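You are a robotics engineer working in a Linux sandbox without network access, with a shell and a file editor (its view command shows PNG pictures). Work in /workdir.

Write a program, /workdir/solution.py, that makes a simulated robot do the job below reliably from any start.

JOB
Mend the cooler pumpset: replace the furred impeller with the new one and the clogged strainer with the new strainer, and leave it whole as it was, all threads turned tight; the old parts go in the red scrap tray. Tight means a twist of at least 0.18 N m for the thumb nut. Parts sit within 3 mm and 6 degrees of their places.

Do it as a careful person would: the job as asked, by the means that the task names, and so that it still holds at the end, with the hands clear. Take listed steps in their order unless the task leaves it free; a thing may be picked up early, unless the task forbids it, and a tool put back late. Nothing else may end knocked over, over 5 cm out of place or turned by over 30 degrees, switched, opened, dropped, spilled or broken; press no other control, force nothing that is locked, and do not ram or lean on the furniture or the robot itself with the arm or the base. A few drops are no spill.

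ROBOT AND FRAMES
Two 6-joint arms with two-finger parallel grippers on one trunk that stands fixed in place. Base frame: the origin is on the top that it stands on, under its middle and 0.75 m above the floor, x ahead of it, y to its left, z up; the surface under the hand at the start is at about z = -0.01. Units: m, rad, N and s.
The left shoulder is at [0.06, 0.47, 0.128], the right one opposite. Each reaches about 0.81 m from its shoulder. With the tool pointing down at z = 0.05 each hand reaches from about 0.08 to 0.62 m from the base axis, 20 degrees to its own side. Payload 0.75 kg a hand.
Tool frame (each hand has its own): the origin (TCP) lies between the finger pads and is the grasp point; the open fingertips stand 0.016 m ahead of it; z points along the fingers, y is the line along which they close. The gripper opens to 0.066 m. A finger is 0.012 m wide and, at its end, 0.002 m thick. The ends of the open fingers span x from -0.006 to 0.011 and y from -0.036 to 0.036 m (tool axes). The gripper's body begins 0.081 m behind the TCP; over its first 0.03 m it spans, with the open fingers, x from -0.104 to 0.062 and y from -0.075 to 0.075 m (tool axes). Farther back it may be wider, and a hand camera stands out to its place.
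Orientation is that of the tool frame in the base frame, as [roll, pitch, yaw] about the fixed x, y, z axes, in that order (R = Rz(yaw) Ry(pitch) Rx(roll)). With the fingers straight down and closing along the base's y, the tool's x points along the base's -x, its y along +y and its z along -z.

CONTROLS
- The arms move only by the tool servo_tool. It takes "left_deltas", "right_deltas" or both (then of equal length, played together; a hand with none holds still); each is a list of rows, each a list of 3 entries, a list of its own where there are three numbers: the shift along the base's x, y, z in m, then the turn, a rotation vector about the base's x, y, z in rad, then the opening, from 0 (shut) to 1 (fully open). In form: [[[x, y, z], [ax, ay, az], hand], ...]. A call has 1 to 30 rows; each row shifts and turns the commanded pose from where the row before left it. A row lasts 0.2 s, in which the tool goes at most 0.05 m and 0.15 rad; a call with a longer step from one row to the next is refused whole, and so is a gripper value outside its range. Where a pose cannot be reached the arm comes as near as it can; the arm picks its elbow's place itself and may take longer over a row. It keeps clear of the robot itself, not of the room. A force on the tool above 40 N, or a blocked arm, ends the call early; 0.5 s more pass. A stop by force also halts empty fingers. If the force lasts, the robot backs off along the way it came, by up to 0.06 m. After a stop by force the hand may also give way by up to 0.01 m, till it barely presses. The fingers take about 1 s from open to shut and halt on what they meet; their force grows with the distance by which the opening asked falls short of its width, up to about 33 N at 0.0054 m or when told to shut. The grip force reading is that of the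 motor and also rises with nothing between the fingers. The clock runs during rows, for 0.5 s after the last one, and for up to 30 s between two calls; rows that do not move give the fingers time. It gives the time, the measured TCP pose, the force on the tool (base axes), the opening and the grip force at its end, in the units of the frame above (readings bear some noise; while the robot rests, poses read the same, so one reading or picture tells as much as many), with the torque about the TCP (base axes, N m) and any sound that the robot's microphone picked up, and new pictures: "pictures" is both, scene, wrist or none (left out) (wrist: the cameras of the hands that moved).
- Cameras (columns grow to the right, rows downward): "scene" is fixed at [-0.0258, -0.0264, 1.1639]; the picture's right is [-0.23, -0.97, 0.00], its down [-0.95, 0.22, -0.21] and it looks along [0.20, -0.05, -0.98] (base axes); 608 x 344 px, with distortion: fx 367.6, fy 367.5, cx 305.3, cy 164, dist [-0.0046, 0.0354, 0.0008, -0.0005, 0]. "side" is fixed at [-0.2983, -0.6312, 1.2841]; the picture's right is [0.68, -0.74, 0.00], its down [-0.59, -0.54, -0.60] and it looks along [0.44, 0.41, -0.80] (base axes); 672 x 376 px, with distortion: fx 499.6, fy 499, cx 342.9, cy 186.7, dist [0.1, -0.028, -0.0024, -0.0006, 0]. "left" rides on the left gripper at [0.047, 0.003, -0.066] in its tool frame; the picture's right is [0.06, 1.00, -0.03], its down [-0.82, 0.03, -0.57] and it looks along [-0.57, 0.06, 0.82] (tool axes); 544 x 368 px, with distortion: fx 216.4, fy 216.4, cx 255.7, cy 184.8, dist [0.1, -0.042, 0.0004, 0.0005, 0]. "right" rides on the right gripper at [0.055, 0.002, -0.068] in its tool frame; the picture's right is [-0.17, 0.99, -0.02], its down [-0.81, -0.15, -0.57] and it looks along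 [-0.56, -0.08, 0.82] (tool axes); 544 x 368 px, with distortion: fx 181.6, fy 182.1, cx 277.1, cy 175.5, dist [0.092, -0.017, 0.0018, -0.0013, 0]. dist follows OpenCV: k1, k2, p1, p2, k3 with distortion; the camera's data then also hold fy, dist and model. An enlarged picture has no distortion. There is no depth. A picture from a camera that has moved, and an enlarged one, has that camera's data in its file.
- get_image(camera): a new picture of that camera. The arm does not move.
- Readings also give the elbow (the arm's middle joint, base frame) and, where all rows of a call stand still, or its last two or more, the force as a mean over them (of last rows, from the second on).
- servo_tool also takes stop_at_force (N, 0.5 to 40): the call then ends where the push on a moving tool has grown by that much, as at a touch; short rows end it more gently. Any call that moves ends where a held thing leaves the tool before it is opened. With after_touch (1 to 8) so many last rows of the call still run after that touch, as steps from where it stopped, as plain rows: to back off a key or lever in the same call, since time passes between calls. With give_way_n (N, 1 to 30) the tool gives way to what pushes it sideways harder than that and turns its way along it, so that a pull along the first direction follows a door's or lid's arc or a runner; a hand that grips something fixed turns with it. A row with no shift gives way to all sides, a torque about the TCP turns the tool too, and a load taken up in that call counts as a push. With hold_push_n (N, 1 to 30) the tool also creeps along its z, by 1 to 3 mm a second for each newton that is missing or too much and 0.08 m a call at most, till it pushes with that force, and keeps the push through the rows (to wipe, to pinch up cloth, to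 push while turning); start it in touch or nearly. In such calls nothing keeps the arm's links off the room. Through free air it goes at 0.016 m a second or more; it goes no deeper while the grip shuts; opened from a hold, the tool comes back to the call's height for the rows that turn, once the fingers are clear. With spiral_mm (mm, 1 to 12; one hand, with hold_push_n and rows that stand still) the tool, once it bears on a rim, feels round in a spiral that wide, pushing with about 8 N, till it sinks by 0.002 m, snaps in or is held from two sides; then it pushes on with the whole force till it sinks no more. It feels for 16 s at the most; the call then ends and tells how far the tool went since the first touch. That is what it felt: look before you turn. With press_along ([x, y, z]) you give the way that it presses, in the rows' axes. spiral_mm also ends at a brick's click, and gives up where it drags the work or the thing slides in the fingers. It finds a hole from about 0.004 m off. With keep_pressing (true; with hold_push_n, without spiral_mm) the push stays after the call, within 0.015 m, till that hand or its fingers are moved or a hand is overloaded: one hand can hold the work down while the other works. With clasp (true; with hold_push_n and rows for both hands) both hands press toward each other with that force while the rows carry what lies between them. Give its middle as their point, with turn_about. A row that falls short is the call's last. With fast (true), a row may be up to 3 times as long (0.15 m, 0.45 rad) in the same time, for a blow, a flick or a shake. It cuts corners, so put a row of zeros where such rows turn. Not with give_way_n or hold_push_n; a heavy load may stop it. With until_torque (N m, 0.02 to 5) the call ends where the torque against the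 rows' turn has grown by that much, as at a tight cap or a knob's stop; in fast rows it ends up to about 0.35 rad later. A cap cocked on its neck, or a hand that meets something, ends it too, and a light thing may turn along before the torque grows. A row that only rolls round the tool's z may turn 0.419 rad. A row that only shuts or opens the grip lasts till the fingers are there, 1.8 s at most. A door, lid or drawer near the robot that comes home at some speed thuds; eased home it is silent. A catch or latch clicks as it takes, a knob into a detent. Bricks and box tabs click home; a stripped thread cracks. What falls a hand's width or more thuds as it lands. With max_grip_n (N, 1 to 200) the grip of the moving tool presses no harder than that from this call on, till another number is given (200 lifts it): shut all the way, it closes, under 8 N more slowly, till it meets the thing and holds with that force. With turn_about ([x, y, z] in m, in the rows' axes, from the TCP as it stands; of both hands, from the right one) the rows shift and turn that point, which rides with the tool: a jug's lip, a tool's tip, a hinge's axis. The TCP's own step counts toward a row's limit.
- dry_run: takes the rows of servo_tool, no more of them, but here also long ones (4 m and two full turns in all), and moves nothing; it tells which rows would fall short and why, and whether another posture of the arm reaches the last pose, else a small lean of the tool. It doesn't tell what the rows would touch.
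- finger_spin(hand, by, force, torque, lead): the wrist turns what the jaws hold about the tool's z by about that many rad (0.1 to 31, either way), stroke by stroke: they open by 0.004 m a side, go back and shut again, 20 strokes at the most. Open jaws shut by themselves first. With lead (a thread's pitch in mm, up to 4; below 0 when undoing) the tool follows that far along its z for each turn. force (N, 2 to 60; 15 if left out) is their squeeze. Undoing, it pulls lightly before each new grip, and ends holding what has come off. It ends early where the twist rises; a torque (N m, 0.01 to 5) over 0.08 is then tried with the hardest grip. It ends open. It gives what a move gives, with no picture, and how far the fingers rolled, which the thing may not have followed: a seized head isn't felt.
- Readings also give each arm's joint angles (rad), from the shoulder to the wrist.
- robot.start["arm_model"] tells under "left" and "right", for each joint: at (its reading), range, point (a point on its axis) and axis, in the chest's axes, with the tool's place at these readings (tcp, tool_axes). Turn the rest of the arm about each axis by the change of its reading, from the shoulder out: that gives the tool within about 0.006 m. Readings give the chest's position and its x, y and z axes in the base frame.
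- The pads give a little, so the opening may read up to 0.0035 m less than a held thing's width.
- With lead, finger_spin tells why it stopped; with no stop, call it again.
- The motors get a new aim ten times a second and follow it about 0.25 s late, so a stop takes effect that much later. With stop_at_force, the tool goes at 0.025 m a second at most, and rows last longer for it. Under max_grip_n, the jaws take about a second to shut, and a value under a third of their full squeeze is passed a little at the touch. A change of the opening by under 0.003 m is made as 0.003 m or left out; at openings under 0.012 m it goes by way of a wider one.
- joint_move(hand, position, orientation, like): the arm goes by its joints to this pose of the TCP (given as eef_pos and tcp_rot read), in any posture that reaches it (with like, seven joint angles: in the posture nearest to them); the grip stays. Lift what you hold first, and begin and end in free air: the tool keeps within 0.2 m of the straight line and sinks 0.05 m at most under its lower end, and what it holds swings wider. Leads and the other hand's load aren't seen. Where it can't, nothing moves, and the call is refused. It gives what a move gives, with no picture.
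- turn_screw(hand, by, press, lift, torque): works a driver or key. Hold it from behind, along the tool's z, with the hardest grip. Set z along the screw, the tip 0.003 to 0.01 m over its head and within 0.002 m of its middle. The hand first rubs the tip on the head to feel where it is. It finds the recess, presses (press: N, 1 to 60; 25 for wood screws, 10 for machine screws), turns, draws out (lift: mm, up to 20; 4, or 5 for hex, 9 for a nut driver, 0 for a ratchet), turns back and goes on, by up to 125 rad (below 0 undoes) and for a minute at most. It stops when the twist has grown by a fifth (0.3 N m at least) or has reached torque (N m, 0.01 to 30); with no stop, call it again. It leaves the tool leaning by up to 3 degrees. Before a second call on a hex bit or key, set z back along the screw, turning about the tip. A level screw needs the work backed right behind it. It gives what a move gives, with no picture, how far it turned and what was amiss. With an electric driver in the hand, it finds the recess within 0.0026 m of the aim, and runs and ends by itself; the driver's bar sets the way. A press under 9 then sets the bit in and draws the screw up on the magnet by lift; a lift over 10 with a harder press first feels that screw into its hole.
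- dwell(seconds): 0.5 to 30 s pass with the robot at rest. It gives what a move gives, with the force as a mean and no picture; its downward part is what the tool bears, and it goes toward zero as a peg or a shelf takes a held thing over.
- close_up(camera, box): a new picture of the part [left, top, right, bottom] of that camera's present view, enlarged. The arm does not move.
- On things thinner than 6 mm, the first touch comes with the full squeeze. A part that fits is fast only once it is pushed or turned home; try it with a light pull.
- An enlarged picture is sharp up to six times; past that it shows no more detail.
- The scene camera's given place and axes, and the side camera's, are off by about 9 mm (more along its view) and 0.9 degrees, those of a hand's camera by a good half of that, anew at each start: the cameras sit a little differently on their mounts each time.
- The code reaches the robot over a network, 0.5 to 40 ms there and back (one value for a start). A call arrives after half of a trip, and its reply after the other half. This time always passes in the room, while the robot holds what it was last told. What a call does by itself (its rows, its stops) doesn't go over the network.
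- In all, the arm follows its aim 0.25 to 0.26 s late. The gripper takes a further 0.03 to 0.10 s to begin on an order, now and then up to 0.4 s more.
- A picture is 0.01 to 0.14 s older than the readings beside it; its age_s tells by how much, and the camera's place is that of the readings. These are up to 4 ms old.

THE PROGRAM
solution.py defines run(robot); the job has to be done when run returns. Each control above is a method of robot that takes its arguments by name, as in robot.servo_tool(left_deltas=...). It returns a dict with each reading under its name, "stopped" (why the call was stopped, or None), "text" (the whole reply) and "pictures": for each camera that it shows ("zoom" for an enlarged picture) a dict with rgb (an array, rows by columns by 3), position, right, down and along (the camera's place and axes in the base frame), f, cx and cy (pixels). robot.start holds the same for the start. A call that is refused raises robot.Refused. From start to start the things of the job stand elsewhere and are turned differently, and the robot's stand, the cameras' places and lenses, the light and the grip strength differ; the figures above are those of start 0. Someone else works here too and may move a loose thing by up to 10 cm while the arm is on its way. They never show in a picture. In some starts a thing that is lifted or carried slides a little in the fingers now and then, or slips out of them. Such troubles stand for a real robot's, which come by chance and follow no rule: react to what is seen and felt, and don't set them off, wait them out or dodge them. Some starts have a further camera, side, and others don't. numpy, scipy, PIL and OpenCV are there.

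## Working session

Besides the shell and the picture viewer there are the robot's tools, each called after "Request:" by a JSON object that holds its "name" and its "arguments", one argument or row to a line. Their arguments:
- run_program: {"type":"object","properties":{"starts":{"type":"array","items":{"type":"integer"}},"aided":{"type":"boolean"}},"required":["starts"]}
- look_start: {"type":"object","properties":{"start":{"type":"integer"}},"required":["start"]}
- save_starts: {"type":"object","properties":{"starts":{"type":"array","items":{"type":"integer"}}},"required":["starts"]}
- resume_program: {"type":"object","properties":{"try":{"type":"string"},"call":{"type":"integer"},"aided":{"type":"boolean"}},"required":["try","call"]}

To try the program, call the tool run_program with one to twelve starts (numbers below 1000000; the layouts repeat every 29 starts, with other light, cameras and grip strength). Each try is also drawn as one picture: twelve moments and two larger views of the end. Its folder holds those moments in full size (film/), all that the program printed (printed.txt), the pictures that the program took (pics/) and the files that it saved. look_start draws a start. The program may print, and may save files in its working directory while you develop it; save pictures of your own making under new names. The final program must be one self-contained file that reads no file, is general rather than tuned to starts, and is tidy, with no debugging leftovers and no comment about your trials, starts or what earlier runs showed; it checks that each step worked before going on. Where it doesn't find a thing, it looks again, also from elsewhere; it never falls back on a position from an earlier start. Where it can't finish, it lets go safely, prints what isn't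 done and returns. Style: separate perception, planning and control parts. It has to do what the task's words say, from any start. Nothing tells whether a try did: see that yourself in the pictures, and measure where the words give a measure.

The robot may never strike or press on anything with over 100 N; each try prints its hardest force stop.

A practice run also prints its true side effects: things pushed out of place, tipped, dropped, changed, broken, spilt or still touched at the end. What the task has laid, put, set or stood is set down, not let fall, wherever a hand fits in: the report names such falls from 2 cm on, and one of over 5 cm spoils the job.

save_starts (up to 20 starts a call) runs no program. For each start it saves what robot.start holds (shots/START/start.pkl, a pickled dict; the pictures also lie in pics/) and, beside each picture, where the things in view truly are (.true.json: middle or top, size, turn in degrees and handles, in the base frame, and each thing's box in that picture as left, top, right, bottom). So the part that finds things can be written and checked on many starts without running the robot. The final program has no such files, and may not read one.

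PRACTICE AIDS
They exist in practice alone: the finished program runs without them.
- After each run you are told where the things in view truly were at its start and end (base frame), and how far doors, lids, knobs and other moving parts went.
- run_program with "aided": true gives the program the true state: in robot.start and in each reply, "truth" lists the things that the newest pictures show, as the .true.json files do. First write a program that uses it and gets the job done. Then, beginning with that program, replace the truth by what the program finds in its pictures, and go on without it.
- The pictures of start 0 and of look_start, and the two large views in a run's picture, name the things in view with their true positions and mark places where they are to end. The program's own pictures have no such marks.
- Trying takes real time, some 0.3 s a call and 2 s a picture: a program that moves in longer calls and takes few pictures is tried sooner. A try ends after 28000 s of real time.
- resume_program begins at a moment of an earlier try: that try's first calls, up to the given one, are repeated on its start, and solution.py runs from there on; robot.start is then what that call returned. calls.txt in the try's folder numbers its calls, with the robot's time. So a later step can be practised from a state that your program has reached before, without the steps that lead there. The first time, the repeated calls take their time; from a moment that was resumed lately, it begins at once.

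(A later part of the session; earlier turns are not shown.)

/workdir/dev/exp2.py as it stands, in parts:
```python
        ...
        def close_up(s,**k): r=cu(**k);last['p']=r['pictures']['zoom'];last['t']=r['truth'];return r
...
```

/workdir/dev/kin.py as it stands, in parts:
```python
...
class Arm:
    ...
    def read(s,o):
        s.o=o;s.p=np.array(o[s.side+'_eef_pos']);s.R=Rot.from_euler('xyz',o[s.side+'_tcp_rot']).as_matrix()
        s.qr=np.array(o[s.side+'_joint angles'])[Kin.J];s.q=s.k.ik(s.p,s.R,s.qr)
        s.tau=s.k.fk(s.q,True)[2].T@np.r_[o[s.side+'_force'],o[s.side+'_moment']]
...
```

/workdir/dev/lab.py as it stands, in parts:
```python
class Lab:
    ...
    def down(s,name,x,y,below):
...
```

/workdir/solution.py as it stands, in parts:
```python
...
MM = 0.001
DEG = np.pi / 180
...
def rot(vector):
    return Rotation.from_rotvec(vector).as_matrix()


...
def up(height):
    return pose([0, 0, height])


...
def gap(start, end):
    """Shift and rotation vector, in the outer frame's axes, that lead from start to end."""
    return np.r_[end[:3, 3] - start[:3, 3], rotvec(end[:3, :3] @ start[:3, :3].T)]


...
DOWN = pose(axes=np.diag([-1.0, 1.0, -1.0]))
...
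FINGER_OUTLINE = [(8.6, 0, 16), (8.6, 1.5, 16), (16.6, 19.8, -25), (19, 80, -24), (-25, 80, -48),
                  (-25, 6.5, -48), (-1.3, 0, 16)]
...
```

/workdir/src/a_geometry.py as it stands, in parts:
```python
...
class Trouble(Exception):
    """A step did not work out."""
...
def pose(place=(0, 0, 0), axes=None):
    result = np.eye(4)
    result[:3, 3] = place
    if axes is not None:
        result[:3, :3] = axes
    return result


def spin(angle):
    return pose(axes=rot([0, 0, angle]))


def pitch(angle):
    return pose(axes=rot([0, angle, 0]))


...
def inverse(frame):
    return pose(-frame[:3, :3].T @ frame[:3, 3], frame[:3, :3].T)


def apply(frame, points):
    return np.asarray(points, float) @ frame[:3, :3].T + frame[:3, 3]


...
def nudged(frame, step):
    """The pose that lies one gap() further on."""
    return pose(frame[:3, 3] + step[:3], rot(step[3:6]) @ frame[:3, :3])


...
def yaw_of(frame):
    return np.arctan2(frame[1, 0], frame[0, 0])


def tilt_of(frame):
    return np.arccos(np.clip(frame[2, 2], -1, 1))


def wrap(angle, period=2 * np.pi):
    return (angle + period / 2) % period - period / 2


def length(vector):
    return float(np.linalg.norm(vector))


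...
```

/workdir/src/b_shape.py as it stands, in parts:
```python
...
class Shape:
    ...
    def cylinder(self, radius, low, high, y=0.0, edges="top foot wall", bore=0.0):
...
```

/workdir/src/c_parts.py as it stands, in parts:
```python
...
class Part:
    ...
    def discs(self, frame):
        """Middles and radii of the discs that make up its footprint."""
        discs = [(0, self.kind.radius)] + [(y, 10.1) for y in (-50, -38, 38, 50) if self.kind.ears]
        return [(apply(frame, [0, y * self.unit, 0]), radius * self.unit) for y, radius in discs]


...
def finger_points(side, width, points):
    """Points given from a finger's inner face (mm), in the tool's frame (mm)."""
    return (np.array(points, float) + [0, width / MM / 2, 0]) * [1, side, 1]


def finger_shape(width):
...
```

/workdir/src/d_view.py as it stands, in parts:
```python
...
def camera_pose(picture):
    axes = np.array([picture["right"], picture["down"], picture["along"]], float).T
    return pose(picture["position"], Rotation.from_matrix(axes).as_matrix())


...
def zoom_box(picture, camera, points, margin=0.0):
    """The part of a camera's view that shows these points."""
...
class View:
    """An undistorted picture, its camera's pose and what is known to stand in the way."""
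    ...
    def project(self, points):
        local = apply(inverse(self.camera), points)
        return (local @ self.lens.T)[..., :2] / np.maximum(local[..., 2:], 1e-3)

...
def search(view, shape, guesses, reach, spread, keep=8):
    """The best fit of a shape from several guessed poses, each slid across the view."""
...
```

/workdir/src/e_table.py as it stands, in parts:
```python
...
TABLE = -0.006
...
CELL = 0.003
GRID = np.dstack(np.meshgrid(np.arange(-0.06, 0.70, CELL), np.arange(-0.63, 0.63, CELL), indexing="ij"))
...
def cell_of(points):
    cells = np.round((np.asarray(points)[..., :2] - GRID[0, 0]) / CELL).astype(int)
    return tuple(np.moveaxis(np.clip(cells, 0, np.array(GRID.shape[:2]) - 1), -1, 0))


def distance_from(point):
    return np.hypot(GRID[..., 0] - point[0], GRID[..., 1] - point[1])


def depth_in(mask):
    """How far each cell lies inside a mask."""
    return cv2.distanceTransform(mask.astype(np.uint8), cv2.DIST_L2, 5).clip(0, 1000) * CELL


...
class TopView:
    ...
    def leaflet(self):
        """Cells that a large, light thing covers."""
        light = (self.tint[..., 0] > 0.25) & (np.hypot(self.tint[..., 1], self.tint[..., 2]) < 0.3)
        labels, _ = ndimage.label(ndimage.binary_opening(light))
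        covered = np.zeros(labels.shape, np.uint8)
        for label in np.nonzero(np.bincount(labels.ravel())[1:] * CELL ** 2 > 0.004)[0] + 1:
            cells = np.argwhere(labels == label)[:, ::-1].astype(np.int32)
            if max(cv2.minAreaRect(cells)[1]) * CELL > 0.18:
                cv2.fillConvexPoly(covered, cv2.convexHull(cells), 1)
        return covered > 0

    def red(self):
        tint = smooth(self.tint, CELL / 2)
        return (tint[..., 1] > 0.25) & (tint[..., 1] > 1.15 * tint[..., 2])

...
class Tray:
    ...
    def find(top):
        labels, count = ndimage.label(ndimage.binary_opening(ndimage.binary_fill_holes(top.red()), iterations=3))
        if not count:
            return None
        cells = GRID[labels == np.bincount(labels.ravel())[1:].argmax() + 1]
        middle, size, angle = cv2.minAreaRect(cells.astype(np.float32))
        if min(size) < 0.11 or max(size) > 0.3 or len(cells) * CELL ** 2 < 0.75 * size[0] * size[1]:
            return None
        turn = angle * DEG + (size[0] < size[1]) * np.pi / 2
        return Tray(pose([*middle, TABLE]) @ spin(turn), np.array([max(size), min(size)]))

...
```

View /tmp/a.png

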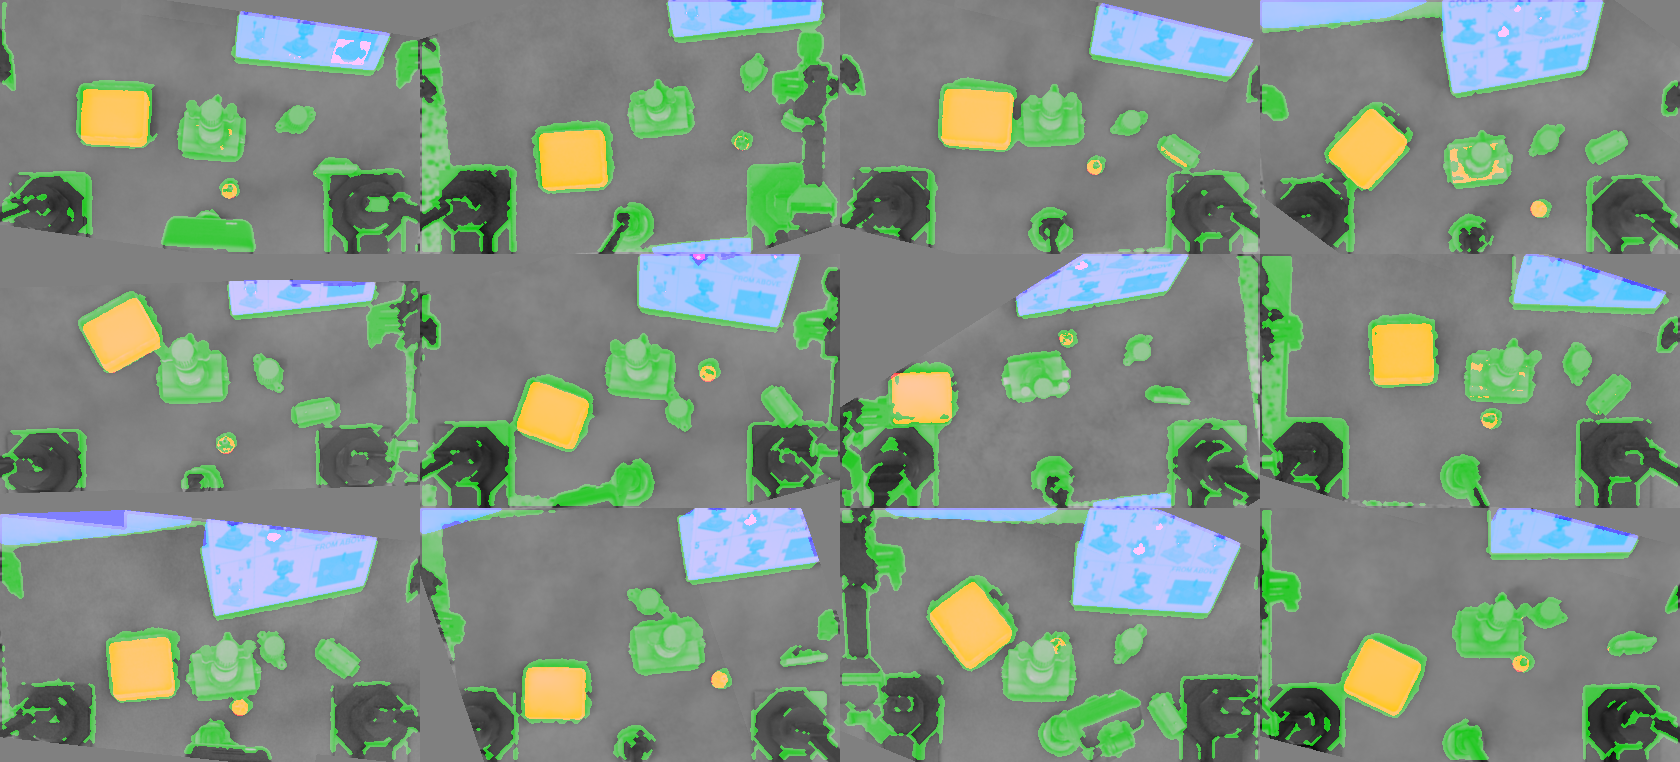

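```bash
cd /workdir && python3 - <<'E'
p='src/e_table.py';s=open(p).read()
a=s.index('        labels, _ = ndimage.label(ndimage.binary_opening(light))');b=s.index('    def red(self)')
s=s[:a]+'''        labels, _ = ndimage.label(ndimage.binary_opening(light & (GRID[..., 0] > 0.05)))
        large = np.bincount(labels.ravel()) * CELL ** 2 > 0.007
        grown = depth_in(~large[labels] | (labels == 0)) < 0.06
        return depth_in(ndimage.binary_fill_holes(grown)) > 0.05

'''+s[b:]
s=s.replace("np.array([max(size), min(size)]))","np.array([max(size), min(size)]) - 0.006)")
open(p,'w').write(s)
E
cat > src/f_plan.py <<'E'
# ======================================================================================
# Planning: reach, clearance, grasps, places and routes
# ======================================================================================

class Kinematics:
    """An arm's joints: swing, lean, elbow bend, forearm roll, wrist pitch and tool roll."""

    def __init__(self, start, side):
        model, joints = start["arm_model"][side], [0, 1, 3, 4, 5, 6]
        points = np.array(list(model["point"]) + [model["tcp"]]) + start["chest position"]
        self.shoulder = points[1]
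        self.upper, self.fore, self.hand = (length(points[b] - points[a]) for a, b in ((1, 3), (3, 5), (5, 7)))
        self.span = 0.988 * (self.upper + self.fore)
        zero = np.array(model["at"])[joints] - self.solve(pose(points[7], np.transpose(model["tool_axes"])))
        self.limits = np.array(model["range"])[joints] - zero[:, None]

    def elbow(self, angles):
        return pose(self.shoulder) @ spin(angles[0]) @ pitch(angles[1]) @ up(self.upper) @ pitch(angles[2])

    def forward(self, angles):
        wrist = spin(angles[3]) @ pitch(angles[4]) @ spin(angles[5])
        return self.elbow(angles) @ up(self.fore) @ wrist @ up(self.hand)

    def wrist(self, tool):
        """From the shoulder to the wrist."""
        return tool[:3, 3] - self.hand * tool[:3, 2] - self.shoulder

    def solve(self, tool):
        x, y, z = self.wrist(tool)
        cosine = (x * x + y * y + z * z - self.upper ** 2 - self.fore ** 2) / (2 * self.upper * self.fore)
        bend = np.arccos(np.clip(cosine, -1, 1))
        lean = np.arctan2(np.hypot(x, y), z) - np.arctan2(np.sin(bend), self.upper / self.fore + np.cos(bend))
        arm = [np.arctan2(y, x), lean, bend]
        turn = self.elbow(arm)[:3, :3].T @ tool[:3, :3]
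        return np.r_[arm, np.arctan2(turn[1, 2], turn[0, 2]), tilt_of(turn), np.arctan2(turn[2, 1], -turn[2, 0])]

    def jacobian(self, angles, point=(0, 0, 0)):
        here = self.forward(angles) @ pose(point)
        return np.array([gap(here, self.forward(angles + step) @ pose(point)) for step in 1e-5 * np.eye(6)]).T / 1e-5

    def spare(self, tool):
        """How much farther (m) the arm could reach; below zero if a joint is near its end."""
        angles = self.solve(tool)
        room = np.minimum(angles - self.limits[:, 0], self.limits[:, 1] - angles)
        if room.min() < 0.05 or room[5] < 0.3 or angles[4] < 0.5:
            return -1.0
        return self.span - length(self.wrist(tool))

    def eased(self, tool):
        """The pose, leaning outward just as far as the arm needs to reach it."""
        outward = tool[:3, 3] - self.shoulder
        step = np.array([0, 0, 0, outward[1], -outward[0], 0]) * 0.005 / length(outward[:2])
        for _ in range(200):
            if length(self.wrist(tool)) < self.span and self.solve(tool)[4] < self.limits[4, 1] - 0.04:
                break
            tool = nudged(tool, step)
        return tool

    def between(self, start, end, shares):
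        """Poses along a straight line, turning the way round that the wrist allows."""
        (lean_a, yaw_a), (lean_b, yaw_b) = lean_and_yaw(start), lean_and_yaw(end)
        change = self.solve(end) - self.solve(start)
        turn = change[0] - change[5] + wrap(yaw_b - yaw_a - change[0] + change[5])
        return [self.eased(pose(start[:3, 3] + share * (end[:3, 3] - start[:3, 3]),
                                rot(lean_a + share * (lean_b - lean_a))) @ spin(yaw_a + share * turn) @ DOWN)
                for share in shares]


def lean_and_yaw(tool):
    axis = np.array([tool[1, 2], -tool[0, 2], 0])
    lean = axis * np.arctan2(length(axis), -tool[2, 2]) / max(length(axis), 1e-9)
    return lean, yaw_of(pose(axes=rot(-lean)) @ tool @ DOWN)


def hand_points():
    """Points (m) on the open fingers, and on the gripper's body and camera."""
    rims = [(-2, 9, 36, 16), (-8, 12, 43, 0), (-16, 17, 55, -25), (-25, 20, 70, -50)]
    fingers = [(x, y, z) for back, front, half, z in rims for x in (back, front) for y in (-half, 0, half)]
    body = [(x, y, z) for x in (-104, -76, -48, -20, 8, 35, 62) for y in range(-75, 76, 25) for z in (-81, -125)]
    camera = [(x, y, z) for x, z in ((45, -52), (80, -72), (95, -100)) for y in (-25, 25)]
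    return np.array(fingers) * MM, np.array(body + camera) * MM


class Obstacles:
    """Distances to whatever stands on the table, from a map of its heights."""

    LEVEL = 0.006
    FINGERS, BODY = hand_points()

    def __init__(self, heights):
        flat = np.array([np.minimum(depth_in(heights <= z), 0.06) for z in np.arange(0, 0.38, self.LEVEL)])
        self.field = flat.copy()
        for rise in range(1, 10):
            self.field[rise:] = np.minimum(self.field[rise:], np.hypot(flat[:-rise], (rise - 0.5) * self.LEVEL))

    def distance(self, points):
        levels = np.clip(np.round((points[:, 2] - TABLE) / self.LEVEL).astype(int), 0, len(self.field) - 1)
        return float(self.field[(levels,) + cell_of(points)].min())

    def clearance(self, model, tool, fingers=True, load=None):
        """The room round an arm; its fingers, being better placed than the rest, need less."""
        wrist, elbow = model.shoulder + model.wrist(tool), model.elbow(model.solve(tool))[:3, 3]
        links = np.vstack([np.linspace(elbow, wrist, 9), np.linspace(wrist, apply(tool, [0, 0, -0.125]), 4)])
        body = apply(tool, self.BODY)
        room = [self.distance(body), body[:, 2].min() - TABLE, 2 * (self.distance(links) - 0.035)]
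        if fingers:
            room.append(2.5 * self.distance(apply(tool, self.FINGERS)))
        if load is not None:
            room.append(1.5 * self.distance(apply(tool, load)))
        return min(room)


def grasp_of(part, yaw, slant=0.0):
    """The tool's pose in a part's frame, with the pads on its gripping cylinder."""
    pad = np.array([0.0 if part.kind is NUT and not slant else 0.0025, 0, 0.008])
    return spin(yaw) @ up(part.kind.shoulder * part.unit + 0.012) @ pitch(slant) @ DOWN @ pose(-pad)


class Place(NamedTuple):
    frame: np.ndarray
    where: str          # "pump", "table" or "tray"
    cost: float = 0.0


class Carry(NamedTuple):
    cost: float
    hand: object
    grasp: np.ndarray
    target: Place


def pose_cost(hand, place, grasp, obstacles):
    """How awkward it is to hold a part at a place; infinite if it can't be done."""
    tool = place.frame @ grasp
    spare = min(hand.model.spare(hand.expect(tool)), hand.model.spare(hand.expect(up(0.025) @ tool)))
    if spare < 0:
        return np.inf
    room = obstacles.clearance(hand.model, tool, fingers=place.where == "table")
    if room < 0.004:
        return np.inf
    return place.cost + (max(0.04 - room, 0) / 0.009) ** 2 + (max(0.02 - spare, 0) / 0.012) ** 2


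def plan_carry(hands, part, source, targets, obstacles):
    """The best hand, grasp and target for taking a part from one place to another, or None."""
    best = Carry(np.inf, None, None, None)
    fitting = targets[0].where == "pump"
    for hand in hands:
        for slant in np.array([0, -12, 12, -24, 24, -36, 36]) * DEG:
            for yaw in np.arange(24) * 15 * DEG:
                cost = (slant / (15 * DEG)) ** 2 + 4 * np.sin(yaw) ** 2 * (fitting and part.kind.ears)
                grasp = grasp_of(part, yaw, slant)
                cost += pose_cost(hand, source, grasp, obstacles) if cost < best.cost else 0
                for target in targets:
                    turn = 0.2 * abs(yaw_of(inverse(source.frame) @ target.frame))
                    if cost + turn + target.cost < best.cost:
                        total = cost + turn + pose_cost(hand, target, grasp, obstacles)
                        best = Carry(total, hand, grasp, target) if total < best.cost else best
    return best if best.hand else None


def parking_places(free, part, near, hands, count=6):
    """Places on the bare table, close to a point, that all these hands reach."""
    room = depth_in(free) - max(part.extent, 0.03)
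    cost = np.where(room > 0.012, (np.maximum(0.05 - room, 0) / 0.015) ** 2, np.inf) + distance_from(near) / 0.1
    for hand in hands:
        radius = distance_from(hand.model.shoulder - hand.shift)
        cost += (np.maximum(np.abs(radius - 0.39) - 0.11, 0) / 0.03) ** 2
    places = []
    while len(places) < count and np.isfinite(cost.min()):
        cell = np.unravel_index(cost.argmin(), cost.shape)
        places.append(Place(pose([*GRID[cell], TABLE]), "table", cost[cell]))
        cost[distance_from(GRID[cell]) < 0.05] = np.inf
    if not places:
        raise Trouble(f"there is no free place for the {part.name}")
    return [place._replace(frame=place.frame @ spin(yaw * DEG)) for place in places for yaw in range(0, 360, 45)]


def tray_room(tray, part, frame, others):
    """The least gap from a part to the tray's walls and to other discs, all in the tray's frame."""
    gaps = []
    for middle, radius in part.discs(frame):
        gaps.append((tray.size / 2 - 0.008 - np.abs(middle[:2])).min() - radius)
        gaps += [length((middle - other)[:2]) - radius - size for other, size in others]
    return min(gaps)


def tray_places(tray, part, others):
    """Places in the tray; a part with ears lies aslant and leaves a corner free."""
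    frames = []
    for x, y in ((1, 1), (1, -1), (-1, 1), (-1, -1)):
        if part.kind.ears:
            middle = pose([*(tray.size * [-0.08 * x, -0.07 * y]), 0.004])
            frames += [middle @ spin((x * y * 52 + turn) * DEG) for turn in (0, 180)]
        else:
            middles = [pose([*((tray.size / 2 - 0.008 - part.extent - margin * MM) * [x, y]), 0.004])
                       for margin in range(6, 30, 2)]
            middle = max(middles, key=lambda frame: tray_room(tray, part, frame, others))
            frames += [middle @ spin(turn * DEG) for turn in range(0, 360, 45)]
    return [Place(tray.frame @ frame, "tray", max(0.015 - tray_room(tray, part, frame, others), 0) / 0.002)
            for frame in frames]


def plan_route(model, start, end, obstacles, load):
    """Poses to pass between two others: up, across as low as is safe, and down."""
    best, lowest = (-np.inf, None), max(start[2, 3], end[2, 3])
    for height in np.arange(lowest, max(lowest, 0.30) + 0.01, 0.02):
        first, last = (up(height - frame[2, 3]) @ frame for frame in (start, end))
        for turning in ([], [pose(first[:3, 3], last[:3, :3])], [pose(last[:3, 3], first[:3, :3])]):
            route = [first] + turning + [last]
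            if any(abs(model.solve(frame)[5]) > 2.8 for frame in turning):
                continue
            room = min(obstacles.clearance(model, tool, load=load) for a, b in zip(route, route[1:])
                       for tool in model.between(a, b, np.linspace(0.04, 0.96, 16)))
            if room > 0.035:
                return route + [end]
            if room - 0.003 > best[0]:
                best = (room, route + [end])
            if not turning and height < 0.24:
                break
    return best[1]


E
cat > src/g_arm.py <<'E'
# ======================================================================================
# Control: one arm with its hand and camera
# ======================================================================================

class Dropped(Trouble):
    """A part has left the fingers."""


def tolerance(across, height, tilt, turn):
    """Tolerances in mm and degrees as a vector."""
    return np.array([across * MM, across * MM, height * MM, tilt * DEG, tilt * DEG, turn * DEG])


class Arm:
    """Moves a soft arm, whose joints stand still until their command has taken up a slack."""

    SLACK = np.array([0.0025, 0.019, 0.005, 0.003, 0.0045, 0.005])
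    JITTER = np.array([0.0006, 0.002, 0.0012, 0.001, 0.0012, 0.002])

    def __init__(self, robot, side):
        self.robot, self.side = robot, side
        self.model = Kinematics(robot.start, side)
        self.opening = 1.0
        self.held = None
        self._read(robot.start)
        self.command, self.wound = self.angles, np.zeros(6)

    def _read(self, reply):
        turn = Rotation.from_euler("xyz", reply[self.side + "_tcp_rot"]).as_matrix()
        self.tool = pose(reply[self.side + "_eef_pos"], turn)
        self.angles = self.model.solve(self.tool)
        self.width = reply[self.side + "_gripper_width"]
        self.force = np.array(reply[self.side + "_force"])
        self.twist = -float(np.array(reply[self.side + "_moment"]) @ turn[:, 2])

    def _rows(self, commands, turn_pace):
        rows = []
        for before, after in zip(commands, commands[1:]):
            way = gap(self.model.forward(before), self.model.forward(after))
            turn = max(length(way[3:]), abs(after[5] - before[5]))
            count = 1 + int(max(length(way[:3]) / 0.046, turn / turn_pace))
            poses = [self.model.forward(angles) for angles in np.linspace(before, after, count + 1)]
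            rows += [gap(a, b) for a, b in zip(poses, poses[1:])]
        return rows

    def send(self, aims, rest=1, free=True, turn_pace=0.14, **options):
        """Lead the joints through these aims (angles plus slack); says whether the arm was stopped."""
        before, bias = self.angles, self.command - self.angles - self.wound
        commands = [self.command] + [aim + bias for aim in aims]
        rows = [[row[:3].tolist(), row[3:].tolist(), self.opening]
                for row in self._rows(commands, turn_pace) + [np.zeros(6)] * rest]
        stopped = False
        while rows and not stopped:
            reply = self.robot.servo_tool(**{self.side + "_deltas": rows[:30]}, **options)
            stopped, rows = bool(reply["stopped"]) or "out of reach" in reply["text"], rows[30:]
            self._read(reply)
        self.command = self.angles if stopped else commands[-1]
        self.wound = self.command - bias - self.angles
        if free or stopped:
            moved = (self.angles - before) * (not stopped)
            self.wound = np.clip(self.wound + np.sign(moved) * (np.abs(moved) > 0.004), -self.SLACK, self.SLACK)
        if self.held and self.width < 0.004:
            part, self.held = self.held, None
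            raise Dropped(f"the {part.name} slipped from the fingers")
        return stopped

    def roll(self, angle, pace=0.4, **options):
        """Turn the wrist alone to this angle."""
        return self.send([np.r_[self.angles[:5] + self.wound[:5], angle]], turn_pace=pace, **options)

    def glide(self, *targets, pace=0.03):
        """Go straight from pose to pose, at so many metres a row."""
        angles, wound, start, aims = self.angles, self.wound, self.tool, []
        for target in targets:
            way, roll = gap(start, target), abs(self.model.solve(target)[5] - angles[5])
            count = 1 + int(max(length(way[:3]) / pace, length(way[3:]) / 0.11, roll / 0.125))
            for start in self.model.between(start, target, np.arange(1, count + 1) / count):
                following = self.model.solve(start)
                angles, wound = following, np.clip(wound + 4 * (following - angles), -self.SLACK, self.SLACK)
                aims.append(angles + wound)
        if self.send(aims, free=False):
            raise Trouble(f"the {self.side} arm was stopped on its way")
        self.wound = wound

    def error(self, target, point=(0, 0, 0)):
        return gap(self.tool @ pose(point), target @ pose(point))

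    def inch(self, target, limits, point):
        """One small step toward a pose, by those joints that gain more than their jitter costs."""
        error = self.error(target, point) / limits
        slopes = self.model.jacobian(self.angles, point) / limits[:, None]
        best, best_cost = None, np.inf
        for choice in range(1, 64):
            used = (choice >> np.arange(6)) & 1 == 1
            step = np.zeros(6)
            normal = slopes[:, used].T @ slopes[:, used] + np.eye(used.sum()) / 0.1 ** 2
            step[used] = np.linalg.solve(normal, slopes[:, used].T @ error)
            wound = np.where(used, np.sign(step) * self.SLACK, self.wound)
            jitter = used * (self.JITTER + 0.08 * np.abs(wound - self.wound))
            cost = ((slopes @ step - error) ** 2).sum() + ((slopes * jitter) ** 2).sum()
            if cost < best_cost:
                best, best_cost = step * min(1, 0.04 / max(np.abs(step).max(), 1e-9)) + wound, cost
        if self.send([self.angles + best]):
            raise Trouble(f"the {self.side} hand met something")

    def settle(self, target, limits, point=(0, 0, 0), tries=6):
        """Bring the read pose within limits of the target, at a point that rides on the tool."""
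        target = self.model.eased(target)
        way = gap(self.tool, target)
        if length(way[:3]) > 0.008 or length(way[3:]) > 0.04:
            self.glide(target, pace=0.015)
        for _ in range(tries):
            if np.abs(self.error(target, point) / limits).max() < 1:
                break
            self.inch(target, limits, point)

    def feed(self, goal, direction, lag, point=(0, 0, 0), step=0.002, steer=True, push=30.0):
        """Step toward a pose till the tool is there, trails by lag or pushes too hard; returns the way left."""
        trim, start_force = np.zeros(6), None
        error = self.error(goal, point)
        left = ahead = error[:3] @ direction
        if not steer:
            goal = pose(left * direction) @ self.tool
        while left > step / 3 and left - ahead < lag:
            ahead -= step
            target = nudged(pose(-ahead * direction) @ goal @ pose(point), trim) @ pose(np.negative(point))
            angles = self.model.solve(self.model.eased(target))
            rates = np.linalg.lstsq(self.model.jacobian(angles), np.r_[direction, 0, 0, 0], rcond=1e-3)[0]
            stopped = self.send([angles + np.clip(0.02 * rates, -self.SLACK, self.SLACK)], free=False)
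            error = self.error(goal, point)
            left = error[:3] @ direction
            trim = np.clip(trim + 0.5 * steer * (error - np.r_[left * direction, 0, 0, 0]),
                           -tolerance(4, 4, 1.5, 1.5), tolerance(4, 4, 1.5, 1.5))
            start_force = self.force if start_force is None else start_force
            if stopped or (left - ahead > 0.002 and (start_force - self.force) @ direction > push):
                break
        return left

    def relax(self):
        """Take the strain off the joints where they stand."""
        self.send([self.angles], free=False)

    def grip(self, width, force=200):
        self.opening = float(np.clip(width / 0.066, 0, 1))
        self.held = self.held if width == 0 else None
        self.send([], rest=3, free=False, max_grip_n=force)


class Hand(Arm):
    """An arm with its camera. What it sees lies a little shifted and tilted against the table's map."""

    def __init__(self, robot, side):
        super().__init__(robot, side)
        self.picture = robot.start["pictures"][side]
        self.mount = inverse(self.tool) @ camera_pose(self.picture)
        self.rest = pose([0.29, 0.52 * np.sign(self.model.shoulder[1]), 0.28]) @ DOWN
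        self.shift, self.droop = np.zeros(3), np.eye(3)
        self.pump = None   # the pump's frame as this hand sees it
        self.hold = None   # the held part's frame in the tool's

    def _swing(self, place):
        return rot([0, 0, np.arctan2(*(place - self.model.shoulder)[1::-1])])

    def register(self, seen, mapped):
        """Learn shift and tilt from one frame that is known both ways."""
        swing = self._swing(seen[:3, 3])
        self.shift, self.droop = seen[:3, 3] - mapped[:3, 3], swing.T @ seen[:3, :3] @ mapped[:3, :3].T @ swing

    def _tilt(self, place):
        return self._swing(place) @ self.droop @ self._swing(place).T

    def expect(self, frame):
        """A frame of the map as this hand will see it from close by."""
        return pose(frame[:3, 3] + self.shift, self._tilt(frame[:3, 3]) @ frame[:3, :3])

    def mapped(self, frame):
        """A frame that this hand sees now, in the map."""
        place = self.tool[:3, 3]
        return pose(place - self.shift, self._tilt(place).T) @ pose(-place) @ frame

    def upward(self):
        return self._tilt(self.tool[:3, 3])[:, 2]

    def _masked(self, view):
        for side in (-1, 1):
            outline = view.project(apply(self.tool, finger_points(side, self.width, FINGER_OUTLINE) * MM))
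            cv2.fillPoly(view.free, [outline.round().astype(np.int32)], 0)
            cv2.polylines(view.free, [outline.round().astype(np.int32)], True, 0, 9)
        return view

    def _close_up(self, points, margin):
        camera = self.tool @ self.mount
        reply = self.robot.close_up(camera=self.side, box=zoom_box(self.picture, camera, points, margin))
        return View(reply["pictures"]["zoom"], camera)

    def view(self, points, margin=0.006):
        return self._masked(self._close_up(points, margin))

    def map_view(self, points, margin=0.0):
        """A view in the map's frame."""
        to_map = self.mapped(np.eye(4))
        view = self.view(apply(inverse(to_map), points), margin)
        view.camera = to_map @ view.camera
        if self.held:
            view.obstacles = [(self.held.shape, to_map @ self.tool @ self.hold)]
        return view

    def overview(self):
        return [self.map_view([self.mapped(self.tool)[:3, 3]], 1.0)]

    def calibrate(self):
        """Find where the camera sits from the outline of the fingers; says whether that worked."""
        shape = finger_shape(self.width)
        view = self._close_up(apply(self.tool, shape.samples[:, :3] * MM), 0.004)
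        guesses = [pose(view.camera[:3, 2] * depth * MM) @ self.tool for depth in range(-12, 13, 3)]
        fit = search(view, shape, guesses, 0.016, (0.005,) * 6, keep=14)
        if fit.support > 0.65:
            self.mount = inverse(fit.frame) @ view.camera
        return fit.support > 0.65


E
```

```text
(no output)
```

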